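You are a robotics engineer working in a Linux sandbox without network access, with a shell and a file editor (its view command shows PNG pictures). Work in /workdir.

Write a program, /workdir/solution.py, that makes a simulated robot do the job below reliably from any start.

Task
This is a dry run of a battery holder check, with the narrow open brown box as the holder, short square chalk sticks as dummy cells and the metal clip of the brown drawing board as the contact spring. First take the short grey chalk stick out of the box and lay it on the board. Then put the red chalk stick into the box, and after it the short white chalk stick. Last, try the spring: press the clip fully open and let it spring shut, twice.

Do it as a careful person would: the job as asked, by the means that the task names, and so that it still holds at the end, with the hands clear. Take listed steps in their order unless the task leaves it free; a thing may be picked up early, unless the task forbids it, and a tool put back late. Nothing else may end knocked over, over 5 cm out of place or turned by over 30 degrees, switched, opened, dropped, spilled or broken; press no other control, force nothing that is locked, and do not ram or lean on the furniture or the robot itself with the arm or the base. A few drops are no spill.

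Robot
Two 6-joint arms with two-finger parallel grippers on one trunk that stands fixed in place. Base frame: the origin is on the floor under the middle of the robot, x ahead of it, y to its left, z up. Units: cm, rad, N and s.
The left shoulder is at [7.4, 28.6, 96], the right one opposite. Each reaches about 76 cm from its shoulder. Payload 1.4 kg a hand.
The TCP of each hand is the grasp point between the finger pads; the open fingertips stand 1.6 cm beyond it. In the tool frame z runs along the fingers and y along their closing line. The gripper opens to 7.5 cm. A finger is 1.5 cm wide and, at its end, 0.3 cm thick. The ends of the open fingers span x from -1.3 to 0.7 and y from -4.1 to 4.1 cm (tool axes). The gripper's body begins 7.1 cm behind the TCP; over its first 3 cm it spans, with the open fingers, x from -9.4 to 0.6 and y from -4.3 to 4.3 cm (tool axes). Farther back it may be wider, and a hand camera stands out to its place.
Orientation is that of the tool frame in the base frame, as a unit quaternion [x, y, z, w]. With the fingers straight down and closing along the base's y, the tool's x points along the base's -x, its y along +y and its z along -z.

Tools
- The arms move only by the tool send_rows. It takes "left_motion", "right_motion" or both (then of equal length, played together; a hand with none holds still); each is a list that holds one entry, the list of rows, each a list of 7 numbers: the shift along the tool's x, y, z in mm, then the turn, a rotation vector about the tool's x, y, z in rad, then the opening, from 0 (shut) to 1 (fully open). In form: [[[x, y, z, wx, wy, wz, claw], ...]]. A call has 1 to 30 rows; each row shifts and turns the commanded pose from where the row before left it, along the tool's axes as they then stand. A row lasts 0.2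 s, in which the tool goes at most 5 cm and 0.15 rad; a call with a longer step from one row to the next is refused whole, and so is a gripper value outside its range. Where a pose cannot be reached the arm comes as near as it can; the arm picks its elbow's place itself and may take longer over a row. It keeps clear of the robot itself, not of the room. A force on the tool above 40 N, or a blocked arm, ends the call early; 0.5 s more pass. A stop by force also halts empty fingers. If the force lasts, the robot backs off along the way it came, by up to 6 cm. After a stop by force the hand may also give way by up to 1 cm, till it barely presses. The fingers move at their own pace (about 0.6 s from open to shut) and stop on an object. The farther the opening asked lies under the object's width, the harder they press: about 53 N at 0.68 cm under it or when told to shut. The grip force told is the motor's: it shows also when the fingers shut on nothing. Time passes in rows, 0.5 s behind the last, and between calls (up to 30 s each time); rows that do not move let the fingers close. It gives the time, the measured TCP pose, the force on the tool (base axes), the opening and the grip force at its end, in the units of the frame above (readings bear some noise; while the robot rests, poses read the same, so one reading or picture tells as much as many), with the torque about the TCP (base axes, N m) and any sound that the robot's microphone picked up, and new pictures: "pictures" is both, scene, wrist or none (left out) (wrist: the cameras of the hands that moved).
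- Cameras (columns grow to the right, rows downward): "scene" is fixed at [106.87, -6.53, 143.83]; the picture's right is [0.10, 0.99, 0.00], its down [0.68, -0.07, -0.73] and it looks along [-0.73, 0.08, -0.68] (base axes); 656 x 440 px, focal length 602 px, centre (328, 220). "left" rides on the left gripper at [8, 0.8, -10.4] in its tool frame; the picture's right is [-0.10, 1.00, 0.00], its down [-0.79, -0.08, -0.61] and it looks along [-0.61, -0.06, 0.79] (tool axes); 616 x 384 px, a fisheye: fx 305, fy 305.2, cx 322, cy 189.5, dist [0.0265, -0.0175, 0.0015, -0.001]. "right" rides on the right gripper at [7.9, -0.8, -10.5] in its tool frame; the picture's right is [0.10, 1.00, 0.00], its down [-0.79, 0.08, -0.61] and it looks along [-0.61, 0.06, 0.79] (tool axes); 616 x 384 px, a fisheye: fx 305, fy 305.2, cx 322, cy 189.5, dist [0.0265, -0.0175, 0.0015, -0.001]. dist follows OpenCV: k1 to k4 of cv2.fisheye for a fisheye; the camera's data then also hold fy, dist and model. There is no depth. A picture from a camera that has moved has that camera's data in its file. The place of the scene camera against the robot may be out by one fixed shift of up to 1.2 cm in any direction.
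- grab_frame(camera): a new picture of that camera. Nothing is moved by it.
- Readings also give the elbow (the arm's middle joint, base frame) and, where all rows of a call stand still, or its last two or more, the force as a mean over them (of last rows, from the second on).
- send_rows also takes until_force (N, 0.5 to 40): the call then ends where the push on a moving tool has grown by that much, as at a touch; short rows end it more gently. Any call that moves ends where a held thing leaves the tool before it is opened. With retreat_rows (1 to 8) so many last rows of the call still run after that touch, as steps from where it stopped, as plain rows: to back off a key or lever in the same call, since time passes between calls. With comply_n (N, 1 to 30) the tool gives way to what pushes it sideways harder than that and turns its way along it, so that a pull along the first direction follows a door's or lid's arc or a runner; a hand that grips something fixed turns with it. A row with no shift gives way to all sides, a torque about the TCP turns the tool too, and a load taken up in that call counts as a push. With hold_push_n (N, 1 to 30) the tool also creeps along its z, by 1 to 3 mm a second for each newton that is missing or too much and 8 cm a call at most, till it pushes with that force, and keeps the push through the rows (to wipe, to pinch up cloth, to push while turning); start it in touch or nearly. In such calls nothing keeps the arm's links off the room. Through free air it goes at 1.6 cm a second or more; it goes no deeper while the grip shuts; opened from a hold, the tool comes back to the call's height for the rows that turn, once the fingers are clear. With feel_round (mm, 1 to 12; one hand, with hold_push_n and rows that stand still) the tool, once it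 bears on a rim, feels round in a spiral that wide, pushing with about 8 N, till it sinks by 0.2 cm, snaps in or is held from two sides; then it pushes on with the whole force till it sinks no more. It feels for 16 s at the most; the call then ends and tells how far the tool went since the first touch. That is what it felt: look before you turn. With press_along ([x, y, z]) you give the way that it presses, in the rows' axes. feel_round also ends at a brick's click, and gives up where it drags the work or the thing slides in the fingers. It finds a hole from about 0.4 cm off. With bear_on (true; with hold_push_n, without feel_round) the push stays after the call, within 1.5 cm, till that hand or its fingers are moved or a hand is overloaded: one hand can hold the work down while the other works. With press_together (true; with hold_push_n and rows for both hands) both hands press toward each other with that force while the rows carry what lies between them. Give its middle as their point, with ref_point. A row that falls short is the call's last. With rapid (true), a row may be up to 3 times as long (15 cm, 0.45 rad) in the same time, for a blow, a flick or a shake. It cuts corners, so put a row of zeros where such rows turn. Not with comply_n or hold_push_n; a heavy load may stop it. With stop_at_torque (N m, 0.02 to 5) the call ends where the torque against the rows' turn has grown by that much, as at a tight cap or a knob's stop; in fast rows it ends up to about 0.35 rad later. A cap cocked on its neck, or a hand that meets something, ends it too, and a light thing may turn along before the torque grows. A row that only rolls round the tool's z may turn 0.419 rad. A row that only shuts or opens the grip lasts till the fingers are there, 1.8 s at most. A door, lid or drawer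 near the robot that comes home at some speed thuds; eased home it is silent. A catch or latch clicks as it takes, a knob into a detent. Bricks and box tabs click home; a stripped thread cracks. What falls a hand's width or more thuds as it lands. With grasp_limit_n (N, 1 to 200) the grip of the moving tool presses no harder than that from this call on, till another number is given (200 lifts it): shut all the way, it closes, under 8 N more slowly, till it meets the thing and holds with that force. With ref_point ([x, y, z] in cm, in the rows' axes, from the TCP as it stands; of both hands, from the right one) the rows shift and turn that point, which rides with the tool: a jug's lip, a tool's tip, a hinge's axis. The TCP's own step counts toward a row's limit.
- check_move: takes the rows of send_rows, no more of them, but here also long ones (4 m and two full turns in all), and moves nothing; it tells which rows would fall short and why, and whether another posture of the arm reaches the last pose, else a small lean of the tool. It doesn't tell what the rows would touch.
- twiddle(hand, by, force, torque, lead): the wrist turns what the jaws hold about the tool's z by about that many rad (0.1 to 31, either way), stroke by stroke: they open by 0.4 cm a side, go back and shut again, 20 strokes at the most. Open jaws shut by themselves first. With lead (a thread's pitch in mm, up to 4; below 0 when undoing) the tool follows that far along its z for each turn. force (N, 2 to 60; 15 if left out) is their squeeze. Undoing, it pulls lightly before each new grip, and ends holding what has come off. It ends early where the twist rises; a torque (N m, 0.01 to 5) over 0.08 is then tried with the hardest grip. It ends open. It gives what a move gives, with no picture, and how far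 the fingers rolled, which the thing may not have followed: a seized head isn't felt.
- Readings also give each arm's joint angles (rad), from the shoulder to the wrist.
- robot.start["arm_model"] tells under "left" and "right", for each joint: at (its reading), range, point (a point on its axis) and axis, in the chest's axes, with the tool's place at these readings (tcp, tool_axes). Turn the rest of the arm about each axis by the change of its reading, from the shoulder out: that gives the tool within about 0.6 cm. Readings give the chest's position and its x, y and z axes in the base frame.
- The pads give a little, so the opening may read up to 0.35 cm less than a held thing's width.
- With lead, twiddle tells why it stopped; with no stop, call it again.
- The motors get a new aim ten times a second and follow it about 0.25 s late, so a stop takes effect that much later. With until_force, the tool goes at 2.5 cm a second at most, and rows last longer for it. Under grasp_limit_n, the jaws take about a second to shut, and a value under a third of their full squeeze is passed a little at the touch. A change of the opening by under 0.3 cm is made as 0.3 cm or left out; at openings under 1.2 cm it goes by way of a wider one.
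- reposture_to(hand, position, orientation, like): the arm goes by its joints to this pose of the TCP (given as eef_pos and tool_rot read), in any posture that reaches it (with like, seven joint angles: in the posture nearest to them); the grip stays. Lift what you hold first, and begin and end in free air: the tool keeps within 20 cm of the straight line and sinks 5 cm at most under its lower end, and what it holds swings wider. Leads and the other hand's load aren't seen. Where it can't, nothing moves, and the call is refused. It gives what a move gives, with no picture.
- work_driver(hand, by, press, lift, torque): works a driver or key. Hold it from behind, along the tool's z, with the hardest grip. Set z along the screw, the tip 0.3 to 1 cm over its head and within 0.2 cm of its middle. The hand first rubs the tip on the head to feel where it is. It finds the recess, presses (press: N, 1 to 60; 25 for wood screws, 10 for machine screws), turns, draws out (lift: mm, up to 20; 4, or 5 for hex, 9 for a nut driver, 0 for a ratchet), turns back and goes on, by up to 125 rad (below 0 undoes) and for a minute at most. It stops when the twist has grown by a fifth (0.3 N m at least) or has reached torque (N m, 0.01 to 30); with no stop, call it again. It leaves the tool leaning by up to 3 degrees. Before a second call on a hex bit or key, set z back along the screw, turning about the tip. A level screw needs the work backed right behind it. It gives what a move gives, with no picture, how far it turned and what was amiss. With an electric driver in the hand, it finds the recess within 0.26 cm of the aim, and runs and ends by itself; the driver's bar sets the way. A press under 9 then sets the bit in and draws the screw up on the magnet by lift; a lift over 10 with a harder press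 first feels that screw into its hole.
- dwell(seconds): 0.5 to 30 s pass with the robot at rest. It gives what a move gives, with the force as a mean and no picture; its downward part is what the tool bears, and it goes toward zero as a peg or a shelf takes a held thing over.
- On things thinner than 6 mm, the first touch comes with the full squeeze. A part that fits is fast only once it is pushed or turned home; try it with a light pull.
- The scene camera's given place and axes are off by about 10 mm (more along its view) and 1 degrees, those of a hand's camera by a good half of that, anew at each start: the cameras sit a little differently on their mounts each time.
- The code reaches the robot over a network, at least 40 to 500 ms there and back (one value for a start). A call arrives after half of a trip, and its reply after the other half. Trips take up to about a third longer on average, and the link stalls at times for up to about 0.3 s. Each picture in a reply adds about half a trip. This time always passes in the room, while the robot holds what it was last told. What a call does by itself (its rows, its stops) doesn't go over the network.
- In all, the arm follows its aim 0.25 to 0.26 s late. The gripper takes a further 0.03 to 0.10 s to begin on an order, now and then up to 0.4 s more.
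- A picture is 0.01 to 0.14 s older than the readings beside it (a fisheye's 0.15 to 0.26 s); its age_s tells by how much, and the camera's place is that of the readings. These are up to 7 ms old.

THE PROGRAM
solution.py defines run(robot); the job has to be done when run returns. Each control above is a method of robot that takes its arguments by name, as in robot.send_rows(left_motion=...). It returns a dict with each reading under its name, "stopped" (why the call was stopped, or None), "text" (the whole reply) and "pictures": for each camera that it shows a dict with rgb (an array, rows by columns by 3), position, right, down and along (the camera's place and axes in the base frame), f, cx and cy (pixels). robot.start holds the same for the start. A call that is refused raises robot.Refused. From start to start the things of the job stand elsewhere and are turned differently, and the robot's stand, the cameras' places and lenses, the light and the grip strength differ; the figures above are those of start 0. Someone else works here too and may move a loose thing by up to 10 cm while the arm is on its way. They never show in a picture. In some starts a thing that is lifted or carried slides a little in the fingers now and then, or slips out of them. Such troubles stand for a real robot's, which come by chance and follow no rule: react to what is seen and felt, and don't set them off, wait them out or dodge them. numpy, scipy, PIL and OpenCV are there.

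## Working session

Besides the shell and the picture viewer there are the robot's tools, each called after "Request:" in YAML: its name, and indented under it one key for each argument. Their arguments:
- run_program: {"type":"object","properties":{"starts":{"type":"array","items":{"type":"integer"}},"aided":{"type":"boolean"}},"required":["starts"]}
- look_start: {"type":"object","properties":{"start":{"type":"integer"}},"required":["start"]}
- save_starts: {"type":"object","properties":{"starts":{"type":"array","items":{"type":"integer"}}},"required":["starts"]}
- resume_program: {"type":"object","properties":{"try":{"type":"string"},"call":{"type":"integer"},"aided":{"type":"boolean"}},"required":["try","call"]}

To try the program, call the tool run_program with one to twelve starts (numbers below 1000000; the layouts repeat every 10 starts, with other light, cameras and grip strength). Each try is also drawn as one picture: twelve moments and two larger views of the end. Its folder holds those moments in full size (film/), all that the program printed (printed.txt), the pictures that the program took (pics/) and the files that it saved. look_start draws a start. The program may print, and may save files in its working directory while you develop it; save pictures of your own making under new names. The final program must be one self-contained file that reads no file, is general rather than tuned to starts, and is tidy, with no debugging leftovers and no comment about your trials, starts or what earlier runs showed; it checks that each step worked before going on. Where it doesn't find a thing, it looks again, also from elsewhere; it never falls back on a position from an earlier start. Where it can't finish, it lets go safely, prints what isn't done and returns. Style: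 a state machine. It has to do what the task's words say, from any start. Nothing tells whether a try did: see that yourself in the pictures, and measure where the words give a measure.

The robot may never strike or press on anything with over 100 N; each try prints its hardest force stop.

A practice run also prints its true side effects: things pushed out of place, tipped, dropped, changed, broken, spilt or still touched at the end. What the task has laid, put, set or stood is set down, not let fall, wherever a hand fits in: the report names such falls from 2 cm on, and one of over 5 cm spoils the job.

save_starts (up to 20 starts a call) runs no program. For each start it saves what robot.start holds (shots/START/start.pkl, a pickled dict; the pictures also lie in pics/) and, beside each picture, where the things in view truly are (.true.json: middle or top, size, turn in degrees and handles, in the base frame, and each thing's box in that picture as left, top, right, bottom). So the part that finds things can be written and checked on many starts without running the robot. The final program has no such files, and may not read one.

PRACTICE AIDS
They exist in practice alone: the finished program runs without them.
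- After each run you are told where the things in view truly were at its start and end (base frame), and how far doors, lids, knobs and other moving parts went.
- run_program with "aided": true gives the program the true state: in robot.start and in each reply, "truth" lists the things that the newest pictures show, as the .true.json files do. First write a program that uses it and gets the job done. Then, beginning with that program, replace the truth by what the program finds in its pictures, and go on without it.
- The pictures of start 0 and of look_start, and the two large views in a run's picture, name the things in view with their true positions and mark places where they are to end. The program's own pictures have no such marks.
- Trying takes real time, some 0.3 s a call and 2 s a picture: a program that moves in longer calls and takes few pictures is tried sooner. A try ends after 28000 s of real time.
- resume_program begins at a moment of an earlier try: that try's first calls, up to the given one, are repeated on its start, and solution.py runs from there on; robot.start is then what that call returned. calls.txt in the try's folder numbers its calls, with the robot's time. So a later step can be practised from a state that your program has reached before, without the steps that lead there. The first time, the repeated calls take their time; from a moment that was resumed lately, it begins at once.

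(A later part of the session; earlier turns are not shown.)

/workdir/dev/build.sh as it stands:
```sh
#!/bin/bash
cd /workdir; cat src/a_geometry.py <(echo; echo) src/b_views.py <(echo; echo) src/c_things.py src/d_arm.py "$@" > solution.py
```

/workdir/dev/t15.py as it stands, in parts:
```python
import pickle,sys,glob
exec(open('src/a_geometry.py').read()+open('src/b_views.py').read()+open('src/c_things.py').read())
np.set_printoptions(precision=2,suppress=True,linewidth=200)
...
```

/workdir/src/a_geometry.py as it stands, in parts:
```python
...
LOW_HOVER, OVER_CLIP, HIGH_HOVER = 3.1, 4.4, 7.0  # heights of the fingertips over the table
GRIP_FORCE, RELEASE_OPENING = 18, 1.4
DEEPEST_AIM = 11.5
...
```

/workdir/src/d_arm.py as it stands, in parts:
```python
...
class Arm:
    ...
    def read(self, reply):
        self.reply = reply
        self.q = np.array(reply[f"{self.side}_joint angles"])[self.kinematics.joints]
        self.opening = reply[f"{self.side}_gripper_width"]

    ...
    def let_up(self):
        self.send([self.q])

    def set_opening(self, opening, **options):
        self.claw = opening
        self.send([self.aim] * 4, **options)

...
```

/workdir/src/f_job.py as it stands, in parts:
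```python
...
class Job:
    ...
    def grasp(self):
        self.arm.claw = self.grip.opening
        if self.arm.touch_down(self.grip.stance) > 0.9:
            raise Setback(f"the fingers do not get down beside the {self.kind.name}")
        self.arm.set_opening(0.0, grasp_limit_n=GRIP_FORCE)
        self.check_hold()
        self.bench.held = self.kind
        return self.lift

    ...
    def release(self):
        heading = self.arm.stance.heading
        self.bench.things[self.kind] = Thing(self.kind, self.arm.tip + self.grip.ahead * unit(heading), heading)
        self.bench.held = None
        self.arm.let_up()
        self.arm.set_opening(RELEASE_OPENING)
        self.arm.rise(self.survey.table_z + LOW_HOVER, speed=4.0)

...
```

```bash
cd /workdir; python - <<'EOF'
import re
p='src/a_geometry.py'; s=open(p).read()
s=s.replace("GRIP_FORCE, RELEASE_OPENING = 18, 1.4","GRIP_FORCE, RELEASE_OPENING = 7.0, 1.4")
open(p,'w').write(s)
p='src/f_job.py'; s=open(p).read()
s=s.replace("""        self.arm.set_opening(0.0, grasp_limit_n=GRIP_FORCE)
""","""        self.arm.let_up()
        self.arm.set_opening(0.0, grasp_limit_n=GRIP_FORCE)
""")
open(p,'w').write(s)
EOF
cat dev/x4.py | head -80; cat runs/011_start0/printed.txt | head -30; cat runs/007_start0/out.txt
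```

```text
def clipnow(r):
    t=thing(r,'drawing board clip'); return t and t['now']
def run(robot):
  try:
    S,a,R=setup(robot)
    c=thing(robot.start,'drawing board clip'); h=np.array(c['handles'][0])
    bt=thing(robot.start,'drawing board'); yaw=np.radians(bt['yaw']+90); foot=np.r_[bt['centre'][:2],76]
    if (h-foot)@unit(yaw)<0: yaw=wrap(yaw+np.pi)
    out=unit(yaw); cc=foot+19*out; b=a.kinematics.bearing(cc)
    for d,hd in (([-2,0,16],b),([4,0,12],b-np.sign(wrap(yaw-b))*0.6),([2,0,9],yaw)):
        go(a,cc+np.array(d),hd,'cal',pictures='wrist',still=2); v=a.view(); say(v.tied,S.fingertips.keys(),S.table_z)
    B=fit(v,Thing(BOARD,np.r_[foot[:2],S.table_z],yaw),1.5); say('board',B,foot,yaw)
    P=B.world([17.2,0,3.25]); T=lean_pose(a,P+[0,0,3],B.yaw)
    go(a,P+[0,0,3],T,'hover',pictures='wrist',still=2,opening=0); v=a.view()
    B=fit(v,replace(B,foot=np.r_[B.foot[:2],S.table_z]),0.7); say('board',B)
    go(a,B.world([17.2,0,4.0]),T,'near',pictures='wrist',still=2,speed=5)
    for d in (0.5,1.0,1.5,2,2.5,3,3.5,4,5,6,7):
        got=3.25-B.local(a.pose()[0])[2]
        go(a,B.world([17.2+0.62*np.clip((got+0.3)/1.25,0,1),0,3.25-d]),T,'press',pictures='wrist',still=1,speed=3)
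        say('   d',d,'local',B.local(a.pose()[0]),'now',clipnow(a.reply))
        if a.reply['stopped'] or (clipnow(a.reply) or 0)>31.5 and d>got+2.5: break
    go(a,B.world([17.2,0,7]),T,'release',pictures='wrist',still=1,speed=20); say(clipnow(a.reply),a.reply['text'].split('\n')[-3:])
  finally:
    pickle.dump(LOG,open('log.pkl','wb'))
[(7, 0.61, 8.6, [0.1, -0.4, 8.5], [43.62, -15.36, 77.51]), (7, 0.61, 8.2, [2.0, 1.3, -0.3], [43.72, -15.36, 77.59])]
stopped in row 2 (right hand): the held thing left the tool; the commanded pose is now the measured one
[(7, 85.9, 0.61, 8.0), (7, 87.5, 0.61, 8.0), (8, 89.1, 0.61, 8.3), (9, 90.7, 0.61, 7.6), (10, 92.3, 0.61, 8.4), (11, 94.0, 0.61, 8.3), (12, 95.6, 0.61, 8.2), (13, 97.2, 0.61, 10.0), (14, 98.8, 0.61, 10.8), (16, 100.5, 0.58, 14.8), (18, 102.2, 0.58, 15.7), (20, 103.8, 0.58, 20.6), (25, 105.4, 0.58, 26.3), (30, 107.0, 0.58, 25.8), (33, 108.6, 0.58, 31.2), (36, 110.2, 0.58, 31.5), (40, 111.8, 0.58, 31.4), (45, 112.8, 0.0, 40.4)]
begin None t0 tip [ 29.62 -15.16  22.79] w 7.49 hpr [0. 0. 0.] F [0.0, 0.0, -1.0]
  look#0 t13 [ 45.7  -27.22  15.16] err [ 0.1  -0.1  -0.26] m [146] tz 75.57 | boar 51.1 14.3 y-86 s1.00 v0.78 | box 64.6 -19.7 y91 s0.99 v1.00
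      true: grey [63.0, -19.0, 76.5] y0.0 t0 | sang [43.8, -15.2, 76.3] y-47.0 t0 | whit [52.5, -20.3, 76.3] y3.0 t0 | will [63.0, -19.0, 76.9] y-90.0 t0 | draw [49.9, 15.2, 76.9] y-176.0 t0
  look#1 t17 [ 54.64 -26.7   10.92] err [ 0.27 -0.22 -0.13] m [108, 95] tz 75.44 | boar 51.1 14.3 y-86 s1.00 v0.78 | box 63.5 -19.1 y91 s0.97 v0.85
      true: grey [63.0, -19.0, 76.5] y0.0 t0 | sang [43.8, -15.2, 76.3] y-47.0 t0 | whit [52.5, -20.3, 76.3] y3.0 t0 | will [63.0, -19.0, 76.9] y-90.0 t0
  look#2 t23 [ 56.66 -24.02   7.46] err [-0.35  0.75 -0.41] m [93, 91, 87] tz 75.61 | boar 51.1 14.3 y-86 s1.00 v0.78 | box 63.3 -18.8 y90 s0.99 v0.92
      true: grey [63.0, -19.0, 76.5] y0.0 t0 | sang [43.8, -15.2, 76.3] y-47.0 t0 | whit [52.5, -20.3, 76.3] y3.0 t0 | will [63.0, -19.0, 76.9] y-90.0 t0
choose_step None t23 tip [ 56.65 -24.02   7.48] w 7.49 hpr [-36.53   0.     0.  ] F [1.6, 0.1, -0.8]
find_stick grey stick t23 tip [ 56.65 -24.02   7.48] w 7.49 hpr [-36.53   0.     0.  ] F [1.6, 0.1, -0.8]
  look#3 t29 [ 60.61 -20.19   7.  ] err [ 0.43 -0.79  0.06] m [70, 74, 85] tz 75.65 | boar 50.2 15.5 y-87 s1.00 v0.78 | box 63.3 -19.1 y90 s0.98 v0.99 | grey 63.8 -19.1 y3 s0.88 v0.74 | red  44.0 -14.8 y132 s0.95 v1.00 | whit 52.5 -20.0 y3 s0.73 v1.00
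      true: grey [63.0, -19.0, 76.5] y0.0 t0 | sang [43.8, -15.2, 76.3] y-47.0 t0 | whit [52.5, -20.3, 76.3] y3.0 t0 | will [63.0, -19.0, 76.9] y-90.0 t0
align_with_stick grey stick t29 tip [ 60.61 -20.19   7.  ] w 7.49 hpr [11.11  0.    0.  ] F [0.8, -0.3, 1.0]
  look#4 t33 [ 63.6  -18.99   3.52] err [-0.03  0.19 -0.09] m [42, 76, 59] tz 75.54 | boar 50.2 15.5 y-87 s1.00 v0.78 | box 63.3 -19.1 y90 s0.98 v0.93 | grey 64.4 -19.1 y4 s0.88 v0.66 | red  44.0 -14.8 y132 s0.95 v1.00 | whit 52.5 -20.0 y3 s0.73 v1.00
      true: grey [63.0, -19.0, 76.5] y0.0 t0 | sang [43.8, -15.2, 76.3] y-47.0 t0 | whit [52.5, -20.3, 76.3] y3.0 t0 | will [63.0, -19.0, 76.9] y-90.0 t0
grasp grey stick t33 tip [ 63.6  -18.99   3.52] w 2.84 hpr [ 4.28 27.5   0.  ] F [1.2, -0.6, 1.8]
lift grey stick t39 tip [ 64.39 -19.19   0.54] w 0.58 hpr [ 4.03 27.5   0.  ] F [-2.4, -0.2, 4.6]
  look#5 t42 [ 64.11 -19.02   2.44] err [-0.28  0.16 -0.67] m [37, 70, 57] tz 75.53 | boar 50.2 15.5 y-87 s1.00 v0.78 | box 63.2 -19.0 y94 s0.95 v0.92 | grey 64.4 -19.1 y4 s0.88 v0.66 | red  44.0 -14.8 y132 s0.95 v1.00 | whit 52.5 -20.0 y3 s0.73 v1.00
      true: grey [63.0, -19.0, 78.4] y4.0 t3 | sang [43.8, -15.2, 76.3] y-47.0 t0 | whit [52.5, -20.3, 76.3] y3.0 t0 | will [62.9, -19.0, 76.9] y-86.0 t0
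   hold grey 63.6 -19.4 y-8 s0.67 v0.24 -0.53 0.75
carry grey stick t42 tip [ 64.11 -19.02   2.44] w 0.58 hpr [ 4.03 27.5   0.  ] F [-7.6, -0.8, -0.5]
  look#6 t49 [49.51  9.73  3.04] err [ 0.03 -0.08 -0.06] m [] tz 75.53 | boar 50.2 15.5 y-87 s1.00 v0.78 | box 63.2 -19.0 y94 s0.95 v0.92 | grey 63.6 -19.1 y4 s0.00 v0.00 | red  44.0 -14.8 y132 s0.95 v1.00 | whit 52.5 -20.0 y3 s0.73 v1.00
      true: grey [48.7, 8.9, 78.7] y42.0 t2 | sang [43.8, -15.2, 76.3] y-47.0 t0 | whit [52.5, -20.3, 76.3] y3.0 t0 | draw [49.9, 15.2, 76.9] y-176.0 t0 | will [62.9, -19.0, 76.9] y-86.0 t0
   hold grey 48.6 8.9 y42 s1.00 v0.42 -1.24 -0.53
  look#7 t52 [48.34 10.07  2.55] err [-0.15 -0.15 -0.55] m [] tz 75.53 | boar 50.2 15.5 y-87 s1.00 v0.78 | box 63.2 -19.0 y94 s0.95 v0.92 | grey 48.6 8.9 y43 s0.00 v0.00 | red  44.0 -14.8 y132 s0.95 v1.00 | whit 52.5 -20.0 y3 s0.73 v1.00
      true: grey [47.6, 9.1, 78.1] y43.0 t3 | sang [43.8, -15.2, 76.3] y-47.0 t0 | whit [52.5, -20.3, 76.3] y3.0 t0 | draw [49.9, 15.2, 76.9] y-176.0 t0 | will [62.9, -19.0, 76.9] y-86.0 t0
   hold grey 47.5 9.1 y42 s1.00 v0.47 -1.3 -1.24
set_down grey stick t52 tip [48.34 10.07  2.55] w 0.58 hpr [43.46 27.5   0.  ] F [4.4, 3.4, -1.1]
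find_stick grey stick t59 tip [49.08 10.43  2.88] w 1.37 hpr [43.46 27.5   0.  ] F [-5.8, -5.9, 0.0]
  look#8 t62 [45.82  7.61  6.75] err [-0.21 -0.18 -0.15] m [20] tz 75.63 | boar 50.2 15.5 y-87 s1.00 v0.78 | box 63.2 -19.0 y94 s0.95 v0.92 | grey 48.4 10.1 y44 s1.00 v1.00 | red  44.0 -14.8 y132 s0.95 v1.00 | whit 52.5 -20.0 y3 s0.73 v1.00
      true: grey [48.2, 9.8, 76.7] y43.0 t0 | sang [43.8, -15.2, 76.3] y-47.0 t0 | whit [52.5, -20.3, 76.3] y3.0 t0 | draw [49.9, 15.2, 76.9] y-176.0 t0 | will [62.9, -19.0, 76.9] y-86.0 t0
choose_step grey stick t62 tip [45.82  7.61  6.75] w 7.45 hpr [43.38  0.    0.  ] F [5.5, 4.8, -0.1]
find_stick red stick t62 tip [45.82  7.61  6.75] w 7.45 hpr [43.38  0.    0.  ] F [5.5, 4.8, -0.1]
  look#9 t67 [ 41.69 -15.7    6.97] err [0.26 0.15 0.16] m [127, 115, 39] tz 75.81 | boar 50.2 15.5 y-87 s1.00 v0.78 | box 63.2 -19.0 y94 s0.95 v0.92 | grey 48.4 10.1 y45 s1.00 v1.00 | red  43.9 -15.2 y133 s0.89 v1.00 | whit 52.5 -20.0 y3 s0.73 v1.00
      true: grey [48.2, 9.8, 76.7] y43.0 t0 | sang [43.8, -15.2, 76.3] y-47.0 t0 | whit [52.5, -20.3, 76.3] y3.0 t0 | will [62.9, -19.0, 76.9] y-86.0 t0 | draw [49.9, 15.2, 76.9] y-176.0 t0
align_with_stick red stick t67 tip [ 41.69 -15.7    6.97] w 7.45 hpr [21.81  0.    0.  ] F [4.8, 1.9, 0.6]
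  look#10 t72 [ 43.82 -15.16   2.91] err [-0.09  0.02 -0.07] m [69, 17, 48] tz 75.93 | boar 50.2 15.5 y-87 s1.00 v0.78 | box 63.2 -19.0 y94 s0.95 v0.92 | grey 48.4 10.1 y45 s1.00 v1.00 | red  43.9 -15.2 y133 s0.88 v1.00 | whit 52.5 -20.0 y3 s0.73 v1.00
      true: grey [48.2, 9.8, 76.7] y43.0 t0 | sang [43.8, -15.2, 76.3] y-47.0 t0 | whit [52.5, -20.3, 76.3] y3.0 t0 | will [62.9, -19.0, 76.9] y-86.0 t0 | draw [49.9, 15.2, 76.9] y-176.0 t0
grasp red stick t72 tip [ 43.82 -15.16   2.91] w 2.95 hpr [-46.61   0.     0.  ] F [-0.4, 0.4, 1.1]
  !! Setback('the red stick is not held')
recover red stick t79 tip [ 43.65 -15.32  -0.04] w 0.0 hpr [-46.52   0.     0.  ] F [-0.1, -0.3, 8.8]
choose_step red stick t81 tip [ 43.58 -15.41   6.82] w 0.0 hpr [-46.52   0.     0.  ] F [0.2, 0.3, -2.0]
find_stick red stick t81 tip [ 43.58 -15.41   6.82] w 0.0 hpr [-46.52   0.     0.  ] F [0.2, 0.3, -2.0]
  look#11 t85 [ 41.27 -16.39   6.79] err [-0.05 -0.15 -0.18] m [122, 43, 115] tz 75.97 | boar 50.2 15.5 y-87 s1.00 v0.78 | box 63.2 -19.0 y94 s0.95 v0.92 | grey 48.4 10.1 y45 s1.00 v1.00 | red  43.9 -15.2 y133 s0.88 v1.00 | whit 52.5 -20.0 y3 s0.73 v1.00
      true: grey [48.2, 9.8, 76.7] y43.0 t0 | sang [824.9, -515.2, -5999.7] y-46.0 t0 | whit [52.5, -20.3, 76.3] y3.0 t0 | will [62.9, -19.0, 76.9] y-86.0 t0 | draw [49.9, 15.2, 76.9] y-176.0 t0
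  !! Setback('the red stick is not to be seen')
recover red stick t90 tip [ 24.92 -40.15  21.  ] w 7.45 hpr [0. 0. 0.] F [4.7, -0.7, 2.1]
choose_step red stick t93 tip [ 24.94 -40.07  20.77] w 7.45 hpr [0. 0. 0.] F [-2.8, 1.7, -1.6]
find_stick red stick t93 tip [ 24.94 -40.07  20.77] w 7.45 hpr [0. 0. 0.] F [-2.8, 1.7, -1.6]
  !! Setback('the red stick is not to be seen')
recover red stick t93 tip [ 24.94 -40.07  20.77] w 7.45 hpr [0. 0. 0.] F [-2.8, 1.7, -1.6]
choose_step red stick t97 tip [ 24.94 -40.11  20.72] w 7.45 hpr [0. 0. 0.] F [2.7, -0.7, 2.0]
find_stick red stick t97 tip [ 24.94 -40.11  20.72] w 7.45 hpr [0. 0. 0.] F [2.7, -0.7, 2.0]
  !! Setback('the red stick is not to be seen')
recover red stick t97 tip [ 24.94 -40.11  20.72] w 7.45 hpr [0. 0. 0.] F [2.7, -0.7, 2.0]
choose_step red stick t101 tip [ 24.94 -40.13  20.72] w 7.45 hpr [0. 0. 0.] F [1.8, -1.2, 1.2]
find_stick red stick t101 tip [ 24.94 -40.13  20.72] w 7.45 hpr [0. 0. 0.] F [1.8, -1.2, 1.2]
  !! Setback('the red stick is not to be seen')
recover red stick t101 tip [ 24.94 -40.13  20.72] w 7.45 hpr [0. 0. 0.] F [1.8, -1.2, 1.2]
choose_step red stick t104 tip [ 24.89 -40.11  20.6 ] w 7.45 hpr [0. 0. 0.] F [-2.8, 0.1, -1.1]
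find_stick red stick t104 tip [ 24.89 -40.11  20.6 ] w 7.45 hpr [0. 0. 0.] F [-2.8, 0.1, -1.1]
  !! Setback('the red stick is not to be seen')
recover red stick t104 tip [ 24.89 -40.11  20.6 ] w 7.45 hpr [0. 0. 0.] F [-2.8, 0.1, -1.1]
choose_step red stick t108 tip [ 24.93 -40.13  20.6 ] w 7.45 hpr [0. 0. 0.] F [2.1, -1.5, 0.8]
find_stick red stick t108 tip [ 24.93 -40.13  20.6 ] w 7.45 hpr [0. 0. 0.] F [2.1, -1.5, 0.8]
  !! Setback('the red stick is not to be seen')
recover red stick t108 tip [ 24.93 -40.13  20.6 ] w 7.45 hpr [0. 0. 0.] F [2.1, -1.5, 0.8]
choose_step red stick t112 tip [ 24.89 -40.06  20.35] w 7.45 hpr [0. 0. 0.] F [-3.1, -0.2, -1.0]
find_stick red stick t112 tip [ 24.89 -40.06  20.35] w 7.45 hpr [0. 0. 0.] F [-3.1, -0.2, -1.0]
  !! Setback('the red stick is not to be seen')
recover red stick t112 tip [ 24.89 -40.06  20.35] w 7.45 hpr [0. 0. 0.] F [-3.1, -0.2, -1.0]
choose_step red stick t115 tip [ 24.88 -40.09  20.33] w 7.45 hpr [0. 0. 0.] F [1.8, -0.6, 1.7]
find_stick red stick t115 tip [ 24.88 -40.09  20.33] w 7.45 hpr [0. 0. 0.] F [1.8, -0.6, 1.7]
  !! Setback('the red stick is not to be seen')
recover red stick t115 tip [ 24.88 -40.09  20.33] w 7.45 hpr [0. 0. 0.] F [1.8, -0.6, 1.7]
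choose_step red stick t119 tip [ 24.86 -40.03  20.07] w 7.45 hpr [0. 0. 0.] F [-2.7, 1.0, -1.6]
find_stick red stick t119 tip [ 24.86 -40.03  20.07] w 7.45 hpr [0. 0. 0.] F [-2.7, 1.0, -1.6]
  !! Setback('the red stick is not to be seen')
recover red stick t119 tip [ 24.86 -40.03  20.07] w 7.45 hpr [0. 0. 0.] F [-2.7, 1.0, -1.6]
choose_step red stick t123 tip [ 24.88 -40.1   20.09] w 7.45 hpr [0. 0. 0.] F [2.9, -2.2, 1.7]
find_stick red stick t123 tip [ 24.88 -40.1   20.09] w 7.45 hpr [0. 0. 0.] F [2.9, -2.2, 1.7]
  !! Setback('the red stick is not to be seen')
give_up red stick t123 tip [ 24.88 -40.1   20.09] w 7.45 hpr [0. 0. 0.] F [2.9, -2.2, 1.7]
```

```bash
cd /workdir; dev/build.sh src/e_bench.py src/f_job.py dev/debug.py; python -c "import solution"
```

```text
(no output)
```

Request:
run_program:
  starts: [0]
  aided: true

```text
start 0: the program ran to its end; ended at 275 s after 118 calls; force stops 0; side effects: pastel sanguine broken; picture: runs/012_start0/film.png
truly, at the start (base frame, cm): grey pastel stick middle [63.0, -19.0, 76.5], turned 0.0 degrees; drawing board top [49.8, 16.4, 76.4], turned -176.0 degrees; sanguine pastel stick middle [43.8, -15.2, 76.3], turned -47.0 degrees; willow box top [63.0, -19.0, 76.1], turned -90.0 degrees; white pastel stick middle [52.5, -20.3, 76.3], turned 3.0 degrees; drawing board clip middle [50.9, 1.0, 77.4], turned to -0.0 degrees (shut 0.0, open 32.0); drawing board middle [49.9, 15.2, 76.9], turned -176.0 degrees; willow charcoal box middle [63.0, -19.0, 76.9], turned -90.0 degrees
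truly, at the end (base frame, cm): grey pastel stick middle [48.3, 10.0, 76.7], turned 44.0 degrees; drawing board top [49.8, 16.4, 76.4], turned -176.0 degrees; sanguine pastel stick middle [824.9, -515.2, -5999.7], turned -46.0 degrees; willow box top [62.8, -19.0, 76.1], turned -90.0 degrees; white pastel stick middle [52.5, -20.3, 76.3], turned 3.0 degrees; drawing board clip middle [50.9, 1.0, 77.4], turned to -0.0 degrees (shut 0.0, open 32.0); drawing board middle [49.9, 15.2, 76.9], turned -176.0 degrees
truly, parts that move: drawing board clip turns from 0 (shut) to 32 (open) degrees: -0 at the start, -0 to -0 on the way, -0 at the end
setback in grasp: stopped in row 2 (right hand): the held thing left the tool; the commanded pose is now the measured one
setback in grasp: the red stick is not held
setback in grasp: the red stick is not held
setback in grasp: the red stick is not held
setback in grasp: the red stick is not held
setback in grasp: the red stick is not held
setback in grasp: the red stick is not held
setback in grasp: the red stick is not held
setback in grasp: the red stick is not held
setback in grasp: the red stick is not held
setback in grasp: the red stick is not held
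Not done: red stick to the box, white stick to the box, 2 of 2 presses of the clip
```

```bash
cd /workdir; grep -v "true:" runs/012_start0/out.txt | cut -c1-200 | sed -n 20,60p; cat runs/012_start0/calls.txt | sed -n 25,50p
```

```text
choose_step grey stick t61 tip [45.7   7.53  6.7 ] w 7.49 hpr [43.47  0.    0.  ] F [2.1, 2.1, -0.7]
find_stick red stick t61 tip [45.7   7.53  6.7 ] w 7.49 hpr [43.47  0.    0.  ] F [2.1, 2.1, -0.7]
  look#8 t65 [ 41.61 -15.72   7.06] err [0.18 0.15 0.17] m [132, 114, 41] tz 75.83 | boar 50.0 15.3 y-86 s0.66 v0.58 | box 63.2 -19.1 y90 s0.98 v0.90 | grey 48.6 10.3 y45 s1.00 v1.00 | red  43.9 -15.2
align_with_stick red stick t65 tip [ 41.61 -15.72   7.06] w 7.49 hpr [21.81  0.    0.  ] F [5.0, 2.0, -0.4]
  look#9 t71 [ 43.83 -15.42   2.78] err [-0.1  -0.22 -0.2 ] m [69, 17, 52] tz 75.95 | boar 50.0 15.3 y-86 s0.66 v0.58 | box 63.2 -19.1 y90 s0.98 v0.90 | grey 48.6 10.3 y45 s1.00 v1.00 | red  44.0 -15.
grasp red stick t71 tip [ 43.83 -15.42   2.78] w 2.88 hpr [-46.78   0.     0.  ] F [-1.0, 0.3, 1.1]
  !! Setback('stopped in row 2 (right hand): the held thing left the tool; the commanded pose is now the measured one')
recover red stick t77 tip [ 43.87 -15.33   0.17] w 0.0 hpr [-46.75   0.     0.  ] F [0.6, 1.0, 0.2]
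choose_step red stick t80 tip [ 43.81 -15.36   6.94] w 0.0 hpr [-46.75   0.     0.  ] F [-0.6, -0.5, -0.3]
find_stick red stick t80 tip [ 43.81 -15.36   6.94] w 0.0 hpr [-46.75   0.     0.  ] F [-0.6, -0.5, -0.3]
  look#10 t84 [ 41.08 -16.46   6.69] err [-0.27 -0.19 -0.28] m [121, 39, 104] tz 75.98 | boar 50.0 15.3 y-86 s0.66 v0.58 | box 63.2 -19.1 y90 s0.98 v0.90 | grey 48.6 10.3 y45 s1.00 v1.00 | red  43.6 -
align_with_stick red stick t84 tip [ 41.08 -16.46   6.69] w 7.49 hpr [21.27  0.    0.  ] F [3.0, 1.0, -1.0]
  look#11 t90 [ 43.55 -15.55   2.97] err [-0.08 -0.13 -0.09] m [72, 15, 54] tz 76.03 | boar 50.0 15.3 y-86 s0.66 v0.58 | box 63.2 -19.1 y90 s0.98 v0.90 | grey 48.6 10.3 y45 s1.00 v1.00 | red  43.7 -15
grasp red stick t90 tip [ 43.55 -15.55   2.97] w 2.92 hpr [-45.48   0.     0.  ] F [0.7, 0.8, 0.5]
  !! Setback('the red stick is not held')
recover red stick t98 tip [ 43.54 -15.48   0.14] w 0.0 hpr [-46.81   0.     0.  ] F [-1.2, 0.1, -0.2]
choose_step red stick t100 tip [ 43.55 -15.42   7.02] w 0.0 hpr [-46.81   0.     0.  ] F [2.4, 0.0, -1.0]
find_stick red stick t100 tip [ 43.55 -15.42   7.02] w 0.0 hpr [-46.81   0.     0.  ] F [2.4, 0.0, -1.0]
  look#12 t104 [ 40.94 -16.56   6.99] err [-0.17 -0.17 -0.02] m [122, 42, 42] tz 76.02 | boar 50.0 15.3 y-86 s0.66 v0.58 | box 63.2 -19.1 y90 s0.98 v0.90 | grey 48.6 10.3 y45 s1.00 v1.00 | red  43.6 -
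align_with_stick red stick t104 tip [ 40.94 -16.56   6.99] w 7.49 hpr [21.24  0.    0.  ] F [2.4, 0.6, 0.1]
  look#13 t110 [ 43.43 -15.38   2.79] err [-0.15  0.   -0.29] m [69, 15, 53] tz 76.04 | boar 50.0 15.3 y-86 s0.66 v0.58 | box 63.2 -19.1 y90 s0.98 v0.90 | grey 48.6 10.3 y45 s1.00 v1.00 | red  43.7 -1
grasp red stick t110 tip [ 43.43 -15.38   2.79] w 2.92 hpr [-46.3   0.    0. ] F [0.2, 0.1, 0.3]
  !! Setback('the red stick is not held')
recover red stick t116 tip [ 43.53 -15.44   0.12] w 0.0 hpr [-46.61   0.     0.  ] F [0.5, 0.6, 0.6]
choose_step red stick t119 tip [ 43.47 -15.42   6.92] w 0.0 hpr [-46.61   0.     0.  ] F [-0.4, 0.0, -1.9]
find_stick red stick t119 tip [ 43.47 -15.42   6.92] w 0.0 hpr [-46.61   0.     0.  ] F [-0.4, 0.0, -1.9]
  look#14 t123 [ 40.92 -16.49   7.03] err [-0.17 -0.12  0.04] m [123, 41, 40] tz 76.05 | boar 50.0 15.3 y-86 s0.66 v0.58 | box 63.2 -19.1 y90 s0.98 v0.90 | grey 48.6 10.3 y45 s1.00 v1.00 | red  43.6 -
align_with_stick red stick t123 tip [ 40.92 -16.49   7.03] w 7.49 hpr [21.28  0.    0.  ] F [4.3, 1.2, 0.9]
  look#15 t129 [ 43.48 -15.38   2.83] err [-0.13  0.05 -0.27] m [71, 15, 54] tz 76.05 | boar 50.0 15.3 y-86 s0.66 v0.58 | box 63.2 -19.1 y90 s0.98 v0.90 | grey 48.6 10.3 y45 s1.00 v1.00 | red  43.7 -1
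grasp red stick t129 tip [ 43.48 -15.38   2.83] w 2.7 hpr [-45.65   0.     0.  ] F [0.7, 1.0, 1.8]
  !! Setback('the red stick is not held')
recover red stick t135 tip [ 43.65 -15.36   0.12] w 0.0 hpr [-46.67   0.     0.  ] F [1.4, 0.3, 0.6]
choose_step red stick t138 tip [ 43.61 -15.32   6.99] w 0.0 hpr [-46.67   0.     0.  ] F [0.0, -0.5, -1.8]
find_stick red stick t138 tip [ 43.61 -15.32   6.99] w 0.0 hpr [-46.67   0.     0.  ] F [0.0, -0.5, -1.8]
  look#16 t142 [ 41.09 -16.51   6.97] err [-0.02 -0.12 -0.03] m [122, 40, 41] tz 76.06 | boar 50.0 15.3 y-86 s0.66 v0.58 | box 63.2 -19.1 y90 s0.98 v0.90 | grey 48.6 10.3 y45 s1.00 v1.00 | red  43.6 -
align_with_stick red stick t142 tip [ 41.09 -16.51   6.97] w 7.49 hpr [21.24  0.    0.  ] F [3.9, 0.9, 0.6]
  look#17 t148 [ 43.34 -15.52   2.74] err [-0.25 -0.11 -0.35] m [71, 15, 53] tz 76.07 | boar 50.0 15.3 y-86 s0.66 v0.58 | box 63.2 -19.1 y90 s0.98 v0.90 | grey 48.6 10.3 y45 s1.00 v1.00 | red  43.7 -1
grasp red stick t148 tip [ 43.34 -15.52   2.74] w 2.7 hpr [-45.92   0.     0.  ] F [0.2, 0.1, 0.7]
  !! Setback('the red stick is not held')
recover red stick t154 tip [ 43.58 -15.47   0.13] w 0.0 hpr [-46.7   0.    0. ] F [-1.6, -0.2, -0.2]
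choose_step red stick t157 tip [ 43.47 -15.46   6.93] w 0.0 hpr [-46.7   0.    0. ] F [3.6, 2.0, -2.6]
25 55.9 s send_rows
26 57.5 s send_rows
27 59.7 s send_rows
28 60.7 s send_rows
29 64.2 s send_rows
30 65.3 s send_rows
31 69.8 s send_rows
32 70.8 s send_rows
33 73.6 s send_rows
34 74.6 s send_rows
35 76.9 s send_rows
36 79.2 s send_rows
37 80.2 s reposture_to
38 83.4 s send_rows
39 84.5 s send_rows
40 89.2 s send_rows
41 90.2 s send_rows
42 93.0 s send_rows
43 94.1 s send_rows
44 97.5 s send_rows
45 99.8 s send_rows
46 103.1 s send_rows
47 104.1 s send_rows
48 108.6 s send_rows
49 109.6 s send_rows
50 112.5 s send_rows
```

```bash
cd /workdir; ls runs/012_start0 runs/012_start0/film runs/011_start0 runs/010_start0; for r in 008 009 010 011; do echo == $r; cat runs/${r}_start0/printed.txt | cut -c1-900; done; ls -la tmp dev
```

```text
runs/010_start0:
calls.txt
film
film.png
printed.txt
solution.py

runs/011_start0:
calls.txt
film
film.png
printed.txt
solution.py

runs/012_start0:
calls.txt
film
film.png
out.txt
pics
printed.txt
solution.py
views.pkl

runs/012_start0/film:
00_0s.png
01_16s.png
02_33s.png
03_56s.png
04_77s.png
05_98s.png
06_116s.png
07_141s.png
08_169s.png
09_199s.png
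10_236s.png
11_275s.png
== 008
3 81.7 1.94 2.4 None []
4 83.3 1.62 3.4 None []
5 84.9 1.62 2.4 None []
6 87.0 0.61 6.1 None []
7 88.7 0.61 6.7 None []
8 90.3 0.61 6.2 None []
9 91.9 0.61 7.1 None []
10 93.5 0.61 6.7 None []
12 95.2 0.61 10.5 None []
14 96.8 0.61 9.9 None []
16 98.4 0.61 14.6 None []
18 100.0 0.61 14.6 None []
20 101.6 0.58 21.0 None []
24 103.2 0.58 20.4 None []
30 104.8 0.58 30.9 None []
== 009
7 2.95 3.2 0.61 8.6 None [0.0, -0.4, 8.5]
7 2.81 3.0 0.61 8.1 None [2.0, 1.3, -0.3]
7.9 2.81 2.9 0.61 9.5 None [2.3, 2.0, 0.6]
7.9 2.81 3.1 0.61 8.0 None [2.2, 0.9, 0.6]
9 2.81 3.5 0.61 12.2 None [2.0, 0.7, -0.6]
9 2.81 3.0 0.61 10.9 None [1.0, -0.6, 0.0]
11 2.81 3.0 0.61 10.7 None [-0.2, -0.3, 1.3]
11 2.81 2.8 0.61 9.8 None [0.9, 0.5, 0.2]
13 2.81 2.8 0.61 10.5 None [-0.8, 0.6, 0.2]
13 2.81 2.3 0.0 9.6 stopped in row 2 (right hand): the held thing left the tool; the commanded pose is now the measured one [-1.2, -0.7, -0.2]
9, -24.4, 114.58]
right joints allow a turn about the tool's z of: [0.873, -3.316]
chest position: [0.02, -0.03, 96.01]
chest axes: [[1.0, 0.0, 0.0], [0.0, 1.0, 0.0], [0.0, 0.0, 1.0]]
heard: crash
stopped in row 2 (right hand): the held thing left the tool; the commanded pose is now the measured one
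== 010
[(7, 0.61, 8.6), (7, 0.61, 8.2), (7, 0.61, 9.5), (7, 0.61, 10.9), (7, 0.61, 8.3), (7, 0.61, 8.1), (7, 0.61, 7.9), (7, 0.61, 8.0), (7, 0.61, 9.7), (7, 0.61, 7.6), (7, 0.61, 8.1), (7, 0.61, 8.0), (7, 0.61, 7.7), (7, 0.61, 9.3), (7.9, 0.61, 7.7), (7.9, 0.61, 7.7), (7.9, 0.61, 8.8), (7.9, 0.61, 7.6), (7.9, 0.61, 9.8), (7.9, 0.61, 10.3), (7.9, 0.61, 7.6), (7.9, 0.61, 7.7), (7.9, 0.61, 7.9), (7.9, 0.61, 7.8), (7.9, 0.61, 8.5), (7.9, 0.61, 8.1), (7.9, 0.61, 7.9), (7.9, 0.61, 6.4)]
[(12, 0.0, 8.2)]
== 011
[(7, 0.61, 8.6, [0.1, -0.4, 8.5], [43.62, -15.36, 77.51]), (7, 0.61, 8.2, [2.0, 1.3, -0.3], [43.72, -15.36, 77.59])]
stopped in row 2 (right hand): the held thing left the tool; the commanded pose is now the measured one
[(7, 85.9, 0.61, 8.0), (7, 87.5, 0.61, 8.0), (8, 89.1, 0.61, 8.3), (9, 90.7, 0.61, 7.6), (10, 92.3, 0.61, 8.4), (11, 94.0, 0.61, 8.3), (12, 95.6, 0.61, 8.2), (13, 97.2, 0.61, 10.0), (14, 98.8, 0.61, 10.8), (16, 100.5, 0.58, 14.8), (18, 102.2, 0.58, 15.7), (20, 103.8, 0.58, 20.6), (25, 105.4, 0.58, 26.3), (30, 107.0, 0.58, 25.8), (33, 108.6, 0.58, 31.2), (36, 110.2, 0.58, 31.5), (40, 111.8, 0.58, 31.4), (45, 112.8, 0.0, 40.4)]
dev:
total 128
drwxr-xr-x 2 agent agent 4096 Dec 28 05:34 .
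drwxr-xr-x 9 agent agent 4096 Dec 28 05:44 ..
-rw-r--r-- 1 agent agent 6922 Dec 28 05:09 ba.py
-rw-r--r-- 1 agent agent 1977 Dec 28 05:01 base.py
-rwxr-xr-x 1 agent agent  138 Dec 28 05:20 build.sh
-rw-r--r-- 1 agent agent 1703 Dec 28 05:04 cam.py
-rw-r--r-- 1 agent agent 2098 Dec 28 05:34 debug.py
-rw-r--r-- 1 agent agent 1377 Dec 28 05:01 e1.py
-rw-r--r-- 1 agent agent 1412 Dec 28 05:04 e2.py
-rw-r--r-- 1 agent agent 4285 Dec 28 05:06 gt.py
-rw-r--r-- 1 agent agent 1710 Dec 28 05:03 kin.py
-rw-r--r-- 1 agent agent  671 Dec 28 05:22 sheet.py
-rw-r--r-- 1 agent agent  889 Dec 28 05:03 t1.py
-rw-r--r-- 1 agent agent 1075 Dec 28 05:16 t10.py
-rw-r--r-- 1 agent agent  856 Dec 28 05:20 t11.py
-rw-r--r-- 1 agent agent 1115 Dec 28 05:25 t12.py
-rw-r--r-- 1 agent agent 1401 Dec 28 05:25 t13.py
-rw-r--r-- 1 agent agent  848 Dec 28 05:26 t14.py
-rw-r--r-- 1 agent agent 2317 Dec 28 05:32 t15.py
-rw-r--r-- 1 agent agent  376 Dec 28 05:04 t2.py
-rw-r--r-- 1 agent agent 1234 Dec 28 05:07 t3.py
-rw-r--r-- 1 agent agent  542 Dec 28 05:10 t4.py
-rw-r--r-- 1 agent agent 1268 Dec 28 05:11 t5.py
-rw-r--r-- 1 agent agent  917 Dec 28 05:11 t6.py
-rw-r--r-- 1 agent agent 1246 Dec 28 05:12 t7.py
-rw-r--r-- 1 agent agent 1301 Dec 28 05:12 t8.py
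-rw-r--r-- 1 agent agent 1462 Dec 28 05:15 t9.py
-rw-r--r-- 1 agent agent 1462 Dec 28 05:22 x3.py
-rw-r--r-- 1 agent agent 1535 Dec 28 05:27 x4.py
-rw-r--r-- 1 agent agent 1874 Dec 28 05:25 xbase.py

tmp:
total 17432
drwxr-xr-x 2 agent agent    4096 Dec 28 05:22 .
drwxr-xr-x 9 agent agent    4096 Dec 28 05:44 ..
-rw-r--r-- 1 agent agent 2514563 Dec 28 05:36 a.png
-rw-r--r-- 1 agent agent 1617204 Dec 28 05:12 boxes.png
-rw-r--r-- 1 agent agent 1277393 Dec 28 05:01 clips.png
-rw-r--r-- 1 agent agent  660230 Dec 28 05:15 f.png
-rw-r--r-- 1 agent agent  552425 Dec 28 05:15 f2.png
-rw-r--r-- 1 agent agent 1066628 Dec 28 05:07 ref.png
-rw-r--r-- 1 agent agent 2541709 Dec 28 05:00 scene_a.png
-rw-r--r-- 1 agent agent 2738141 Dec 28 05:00 scene_b.png
-rw-r--r-- 1 agent agent 2776428 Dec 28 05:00 scene_c.png
-rw-r--r-- 1 agent agent 2083856 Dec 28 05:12 wr.png
```

View /workdir/runs/012_start0/film.png

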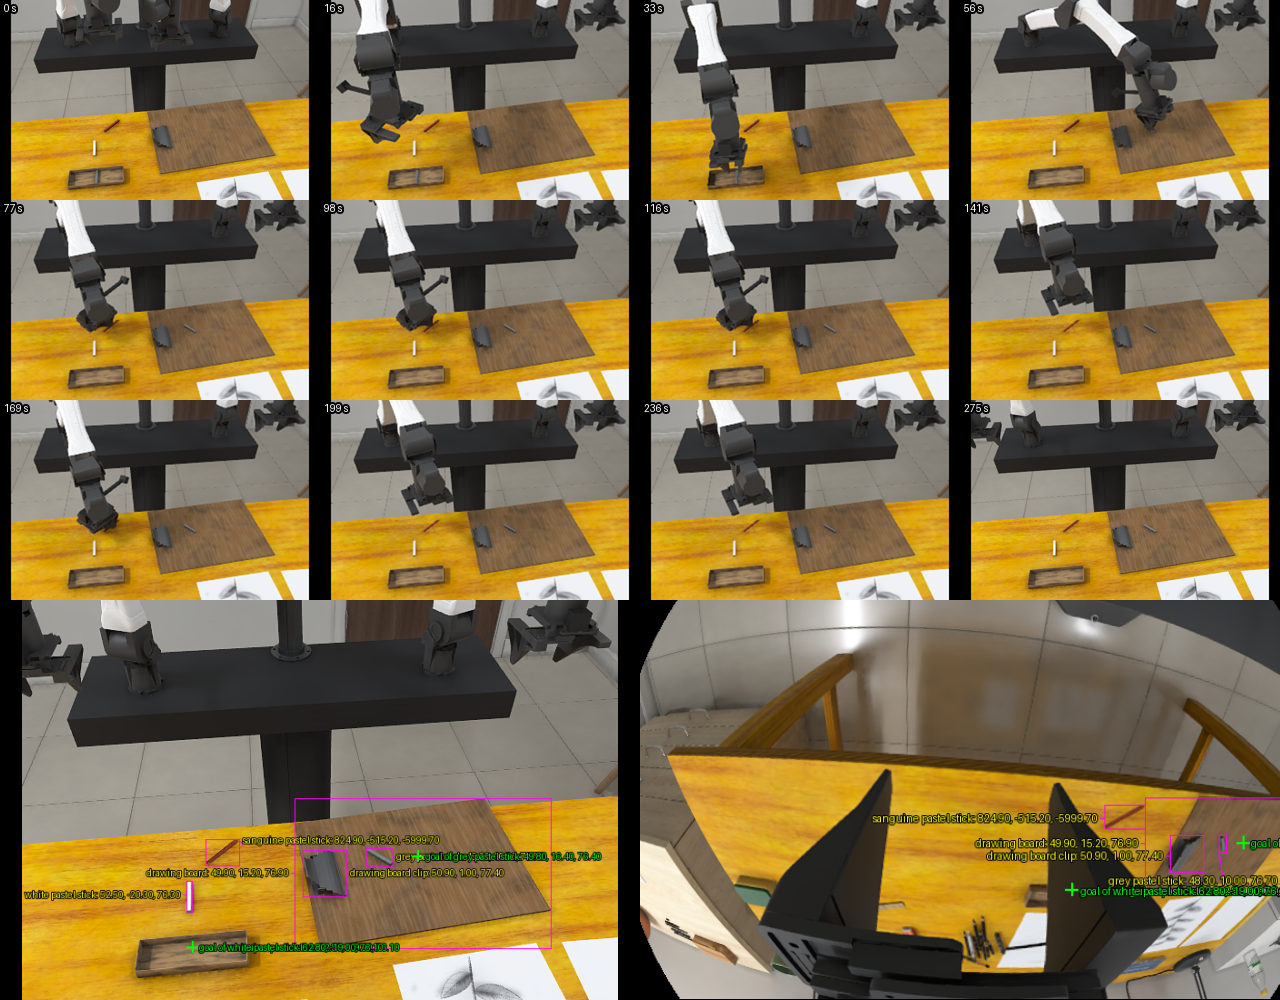

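```bash
cd /workdir; cat runs/010_start0/solution.py; echo ------; cat runs/009_start0/solution.py; echo -----; cat runs/011_start0/solution.py; tail -5 runs/010_start0/calls.txt; head -40 runs/010_start0/calls.txt | tail -12
```

```text
def run(robot):
    out=[]
    for lim in (7,)*14+(7.9,)*14:
        t=robot.send_rows(right_motion=[[[0,0,0,0,0,0,0.38]]*2],grasp_limit_n=lim)
        r=robot.send_rows(right_motion=[[[0,0,0,0,0,0,0]]*2],grasp_limit_n=lim)
        out.append((lim,r['right_gripper_width'],r['right_grasp_force']))
        if r['right_gripper_width']<0.2: break
    print(out); out=[]
    for lim in (12,20,25,30,33,36,40,45,50,200):
        r=robot.send_rows(right_motion=[[[0,0,0,0,0,0,0]]*4],grasp_limit_n=lim)
        out.append((lim,r['right_gripper_width'],r['right_grasp_force']))
        if r['right_gripper_width']<0.2: break
    print(out)
------
def run(robot):
    for lim in (7,7,7.9,7.9,9,9,11,11,13,13,15,15,18,18,18,22,22,26,30,200):
        t=robot.send_rows(right_motion=[[[0,0,0,0,0,0,0.38]]*2],grasp_limit_n=lim)
        r=robot.send_rows(right_motion=[[[0,0,0,0,0,0,0]]*4],grasp_limit_n=lim)
        print(lim,t['right_gripper_width'],round(r['time_s']-t['time_s'],1),r['right_gripper_width'],r['right_grasp_force'],r['stopped'],r['right_force'])
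        if r['right_gripper_width']<0.2: print(r['text'][-300:]); break
-----
def run(robot):
    out=[]
    for lim in (7,7):
        t=robot.send_rows(right_motion=[[[0,0,0,0,0,0,0.38]]*2],grasp_limit_n=lim)
        r=robot.send_rows(right_motion=[[[0,0,0,0,0,0,0]]*2],grasp_limit_n=lim)
        out.append((lim,r['right_gripper_width'],r['right_grasp_force'],r['right_force'],r['right_eef_pos']))
        if r['right_gripper_width']<0.2: break
    print(out); out=[]
    for lim in (7,7,8,9,10,11,12,13,14,16,18,20,25,30,33,36,40,45,50,200):
        r=robot.send_rows(right_motion=[[[0,0,0,0,0,0,0]]*4],grasp_limit_n=lim)
        out.append((lim,r['time_s'],r['right_gripper_width'],r['right_grasp_force']))
        if r['right_gripper_width']<0.2: print(r['stopped']); break
    print(out)
87 190.8 s send_rows
88 193.9 s send_rows
89 195.3 s send_rows
90 197.8 s send_rows
91 198.7 s send_rows
29 62.0 s send_rows
30 65.7 s send_rows
31 66.7 s send_rows
32 71.3 s send_rows
33 72.3 s send_rows
34 75.2 s send_rows
35 76.5 s send_rows
36 79.3 s send_rows
37 81.2 s send_rows
38 84.3 s send_rows
39 85.7 s send_rows
40 88.3 s send_rows
```

```bash
cd /workdir; cat > solution.py <<'EOF'
def run(robot):
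    s=robot.start
    print(s['time_s'],s['right_gripper_width'],s['right_force'],s['right_eef_pos'])
    for o in (0.45,0.45,0.4,0.4,0.35,0.35,0.3,0.3,0.25,0.25,0.2,0.2):
        r=robot.send_rows(right_motion=[[[0,0,0,0,0,0,o/7.5]]*4],grasp_limit_n=200)
        t=robot.send_rows(right_motion=[[[0,0,0,0,0,0,0.38]]*2])
        print(o,round(r['time_s'],1),r['right_gripper_width'],r['right_grasp_force'],r['stopped'],t['right_gripper_width'],'crash' in r['text'])
        if 'crash' in r['text']: break
EOF
python - <<'EOF'
import json,glob
for f in sorted(glob.glob('/workdir/shots/*/pics/*scene.true.json'))[:20]:
    d=json.load(open(f))
    d=d if isinstance(d,list) else d.get('things',d)
    print(f.split('/')[3],[(t['name'][:5],t.get('size')) for t in d if 'stick' in t['name']])
EOF
```

```text
0 [('grey ', [4.7, 0.6, 0.6]), ('sangu', [6.5, 0.6, 0.6]), ('white', [5.6, 0.6, 0.6])]
1 [('grey ', [4.7, 0.6, 0.6]), ('sangu', [6.5, 0.6, 0.6]), ('white', [5.6, 0.6, 0.6])]
10 [('grey ', [4.7, 0.6, 0.6]), ('sangu', [6.5, 0.6, 0.6]), ('white', [5.6, 0.6, 0.6])]
11 [('grey ', [4.7, 0.6, 0.6]), ('sangu', [6.5, 0.6, 0.6]), ('white', [5.6, 0.6, 0.6])]
12 [('grey ', [4.7, 0.6, 0.6]), ('sangu', [6.5, 0.6, 0.6]), ('white', [5.6, 0.6, 0.6])]
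13 [('grey ', [4.7, 0.6, 0.6]), ('sangu', [6.5, 0.6, 0.6]), ('white', [5.6, 0.6, 0.6])]
14 [('grey ', [4.7, 0.6, 0.6]), ('sangu', [6.5, 0.6, 0.6]), ('white', [5.6, 0.6, 0.6])]
15 [('grey ', [4.7, 0.6, 0.6]), ('sangu', [6.5, 0.6, 0.6]), ('white', [5.6, 0.6, 0.6])]
16 [('grey ', [4.7, 0.6, 0.6]), ('sangu', [6.5, 0.6, 0.6]), ('white', [5.6, 0.6, 0.6])]
17 [('grey ', [4.7, 0.6, 0.6]), ('sangu', [6.5, 0.6, 0.6]), ('white', [5.6, 0.6, 0.6])]
18 [('grey ', [4.7, 0.6, 0.6]), ('sangu', [6.5, 0.6, 0.6]), ('white', [5.6, 0.6, 0.6])]
19 [('grey ', [4.7, 0.6, 0.6]), ('sangu', [6.5, 0.6, 0.6]), ('white', [5.6, 0.6, 0.6])]
2 [('grey ', [4.7, 0.6, 0.6]), ('sangu', [6.5, 0.6, 0.6]), ('white', [5.6, 0.6, 0.6])]
3 [('grey ', [4.7, 0.6, 0.6]), ('sangu', [6.5, 0.6, 0.6]), ('white', [5.6, 0.6, 0.6])]
4 [('grey ', [4.7, 0.6, 0.6]), ('sangu', [6.5, 0.6, 0.6]), ('white', [5.6, 0.6, 0.6])]
5 [('grey ', [4.7, 0.6, 0.6]), ('sangu', [6.5, 0.6, 0.6]), ('white', [5.6, 0.6, 0.6])]
6 [('grey ', [4.7, 0.6, 0.6]), ('sangu', [6.5, 0.6, 0.6]), ('white', [5.6, 0.6, 0.6])]
7 [('grey ', [4.7, 0.6, 0.6]), ('sangu', [6.5, 0.6, 0.6]), ('white', [5.6, 0.6, 0.6])]
8 [('grey ', [4.7, 0.6, 0.6]), ('sangu', [6.5, 0.6, 0.6]), ('white', [5.6, 0.6, 0.6])]
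9 [('grey ', [4.7, 0.6, 0.6]), ('sangu', [6.5, 0.6, 0.6]), ('white', [5.6, 0.6, 0.6])]
```

Request:
resume_program:
  try: "runs/012_start0"
  call: 34

```text
start 0: the program ran to its end; ended at 84 s after 6 calls; force stops 0; side effects: pastel sanguine broken; picture: runs/013_start0/film.png
truly, at the start (base frame, cm): grey pastel stick middle [63.0, -19.0, 76.5], turned 0.0 degrees; drawing board top [49.8, 16.4, 76.4], turned -176.0 degrees; sanguine pastel stick middle [43.8, -15.2, 76.3], turned -47.0 degrees; willow box top [63.0, -19.0, 76.1], turned -90.0 degrees; white pastel stick middle [52.5, -20.3, 76.3], turned 3.0 degrees; drawing board clip middle [50.9, 1.0, 77.4], turned to -0.0 degrees (shut 0.0, open 32.0); drawing board middle [49.9, 15.2, 76.9], turned -176.0 degrees; willow charcoal box middle [63.0, -19.0, 76.9], turned -90.0 degrees
truly, at the end (base frame, cm): grey pastel stick middle [48.3, 10.0, 76.7], turned 44.0 degrees; drawing board top [49.8, 16.4, 76.4], turned -176.0 degrees; sanguine pastel stick middle [824.9, -515.2, -5999.7], turned -46.0 degrees; willow box top [62.8, -19.0, 76.1], turned -90.0 degrees; white pastel stick middle [52.5, -20.3, 76.3], turned 3.0 degrees; drawing board clip middle [50.9, 1.0, 77.4], turned to -0.0 degrees (shut 0.0, open 32.0); willow charcoal box middle [62.8, -19.0, 76.9], turned -90.0 degrees; drawing board middle [49.9, 15.2, 76.9], turned -176.0 degrees; medium charcoal pencil middle [84.2, -18.6, 76.4], turned 107.0 degrees; pot sketch middle [85.2, -15.1, 76.0], its own corners [[70.9, -3.9, 76.0], [69.9, -24.9, 76.0], [99.6, -26.2, 76.0], [100.5, -5.3, 76.0]], 100% lying open; paper blending stump middle [83.6, -27.9, 76.6], turned 17.0 degrees; soft charcoal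 pencil middle [85.6, -29.9, 76.3], turned -163.0 degrees
truly, parts that move: drawing board clip turns from 0 (shut) to 32 (open) degrees: -0 at the start, -0 to -0 on the way, -0 at the end
74.6 2.88 [-3.8, -0.6, 0.8] [43.66, -15.29, 77.59]
0.45 76.4 0.61 12.6 None 2.81 False
0.45 79.6 0.61 11.1 None 2.81 False
0.4 82.4 0.4 0.0 stopped in row 3 (right hand): the held thing left the tool; the commanded pose is now the measured one 2.81 True
```

```bash
cd /workdir; cat > solution.py <<'EOF'
import numpy as np
def run(robot):
    out=[]; sgn=1
    for i in range(120):
        r=robot.send_rows(right_motion=[[[0,0,0,0,0,0,0.45/7.5]]*2],grasp_limit_n=7)
        out.append((r['right_gripper_width'],r['right_grasp_force']))
        if 'crash' in r['text'] or r['right_gripper_width']<0.5: print('BROKE',i,r['stopped']); break
        t=robot.send_rows(right_motion=[[[0,0,0,0,0,0,0.38]]*2+[[0,7*sgn,0,0,0,0.1*sgn,0.38]]+[[0,0,0,0,0,0,0.38]]]); sgn=-sgn
        if t['stopped']: print(i,t['stopped'])
    a=np.array(out); print(len(a),np.unique(a[:,0],return_counts=True),np.percentile(a[:,1],[0,10,50,90,100]),r['right_eef_pos'],r['right_force'])
EOF
```

```text
(no output)
```

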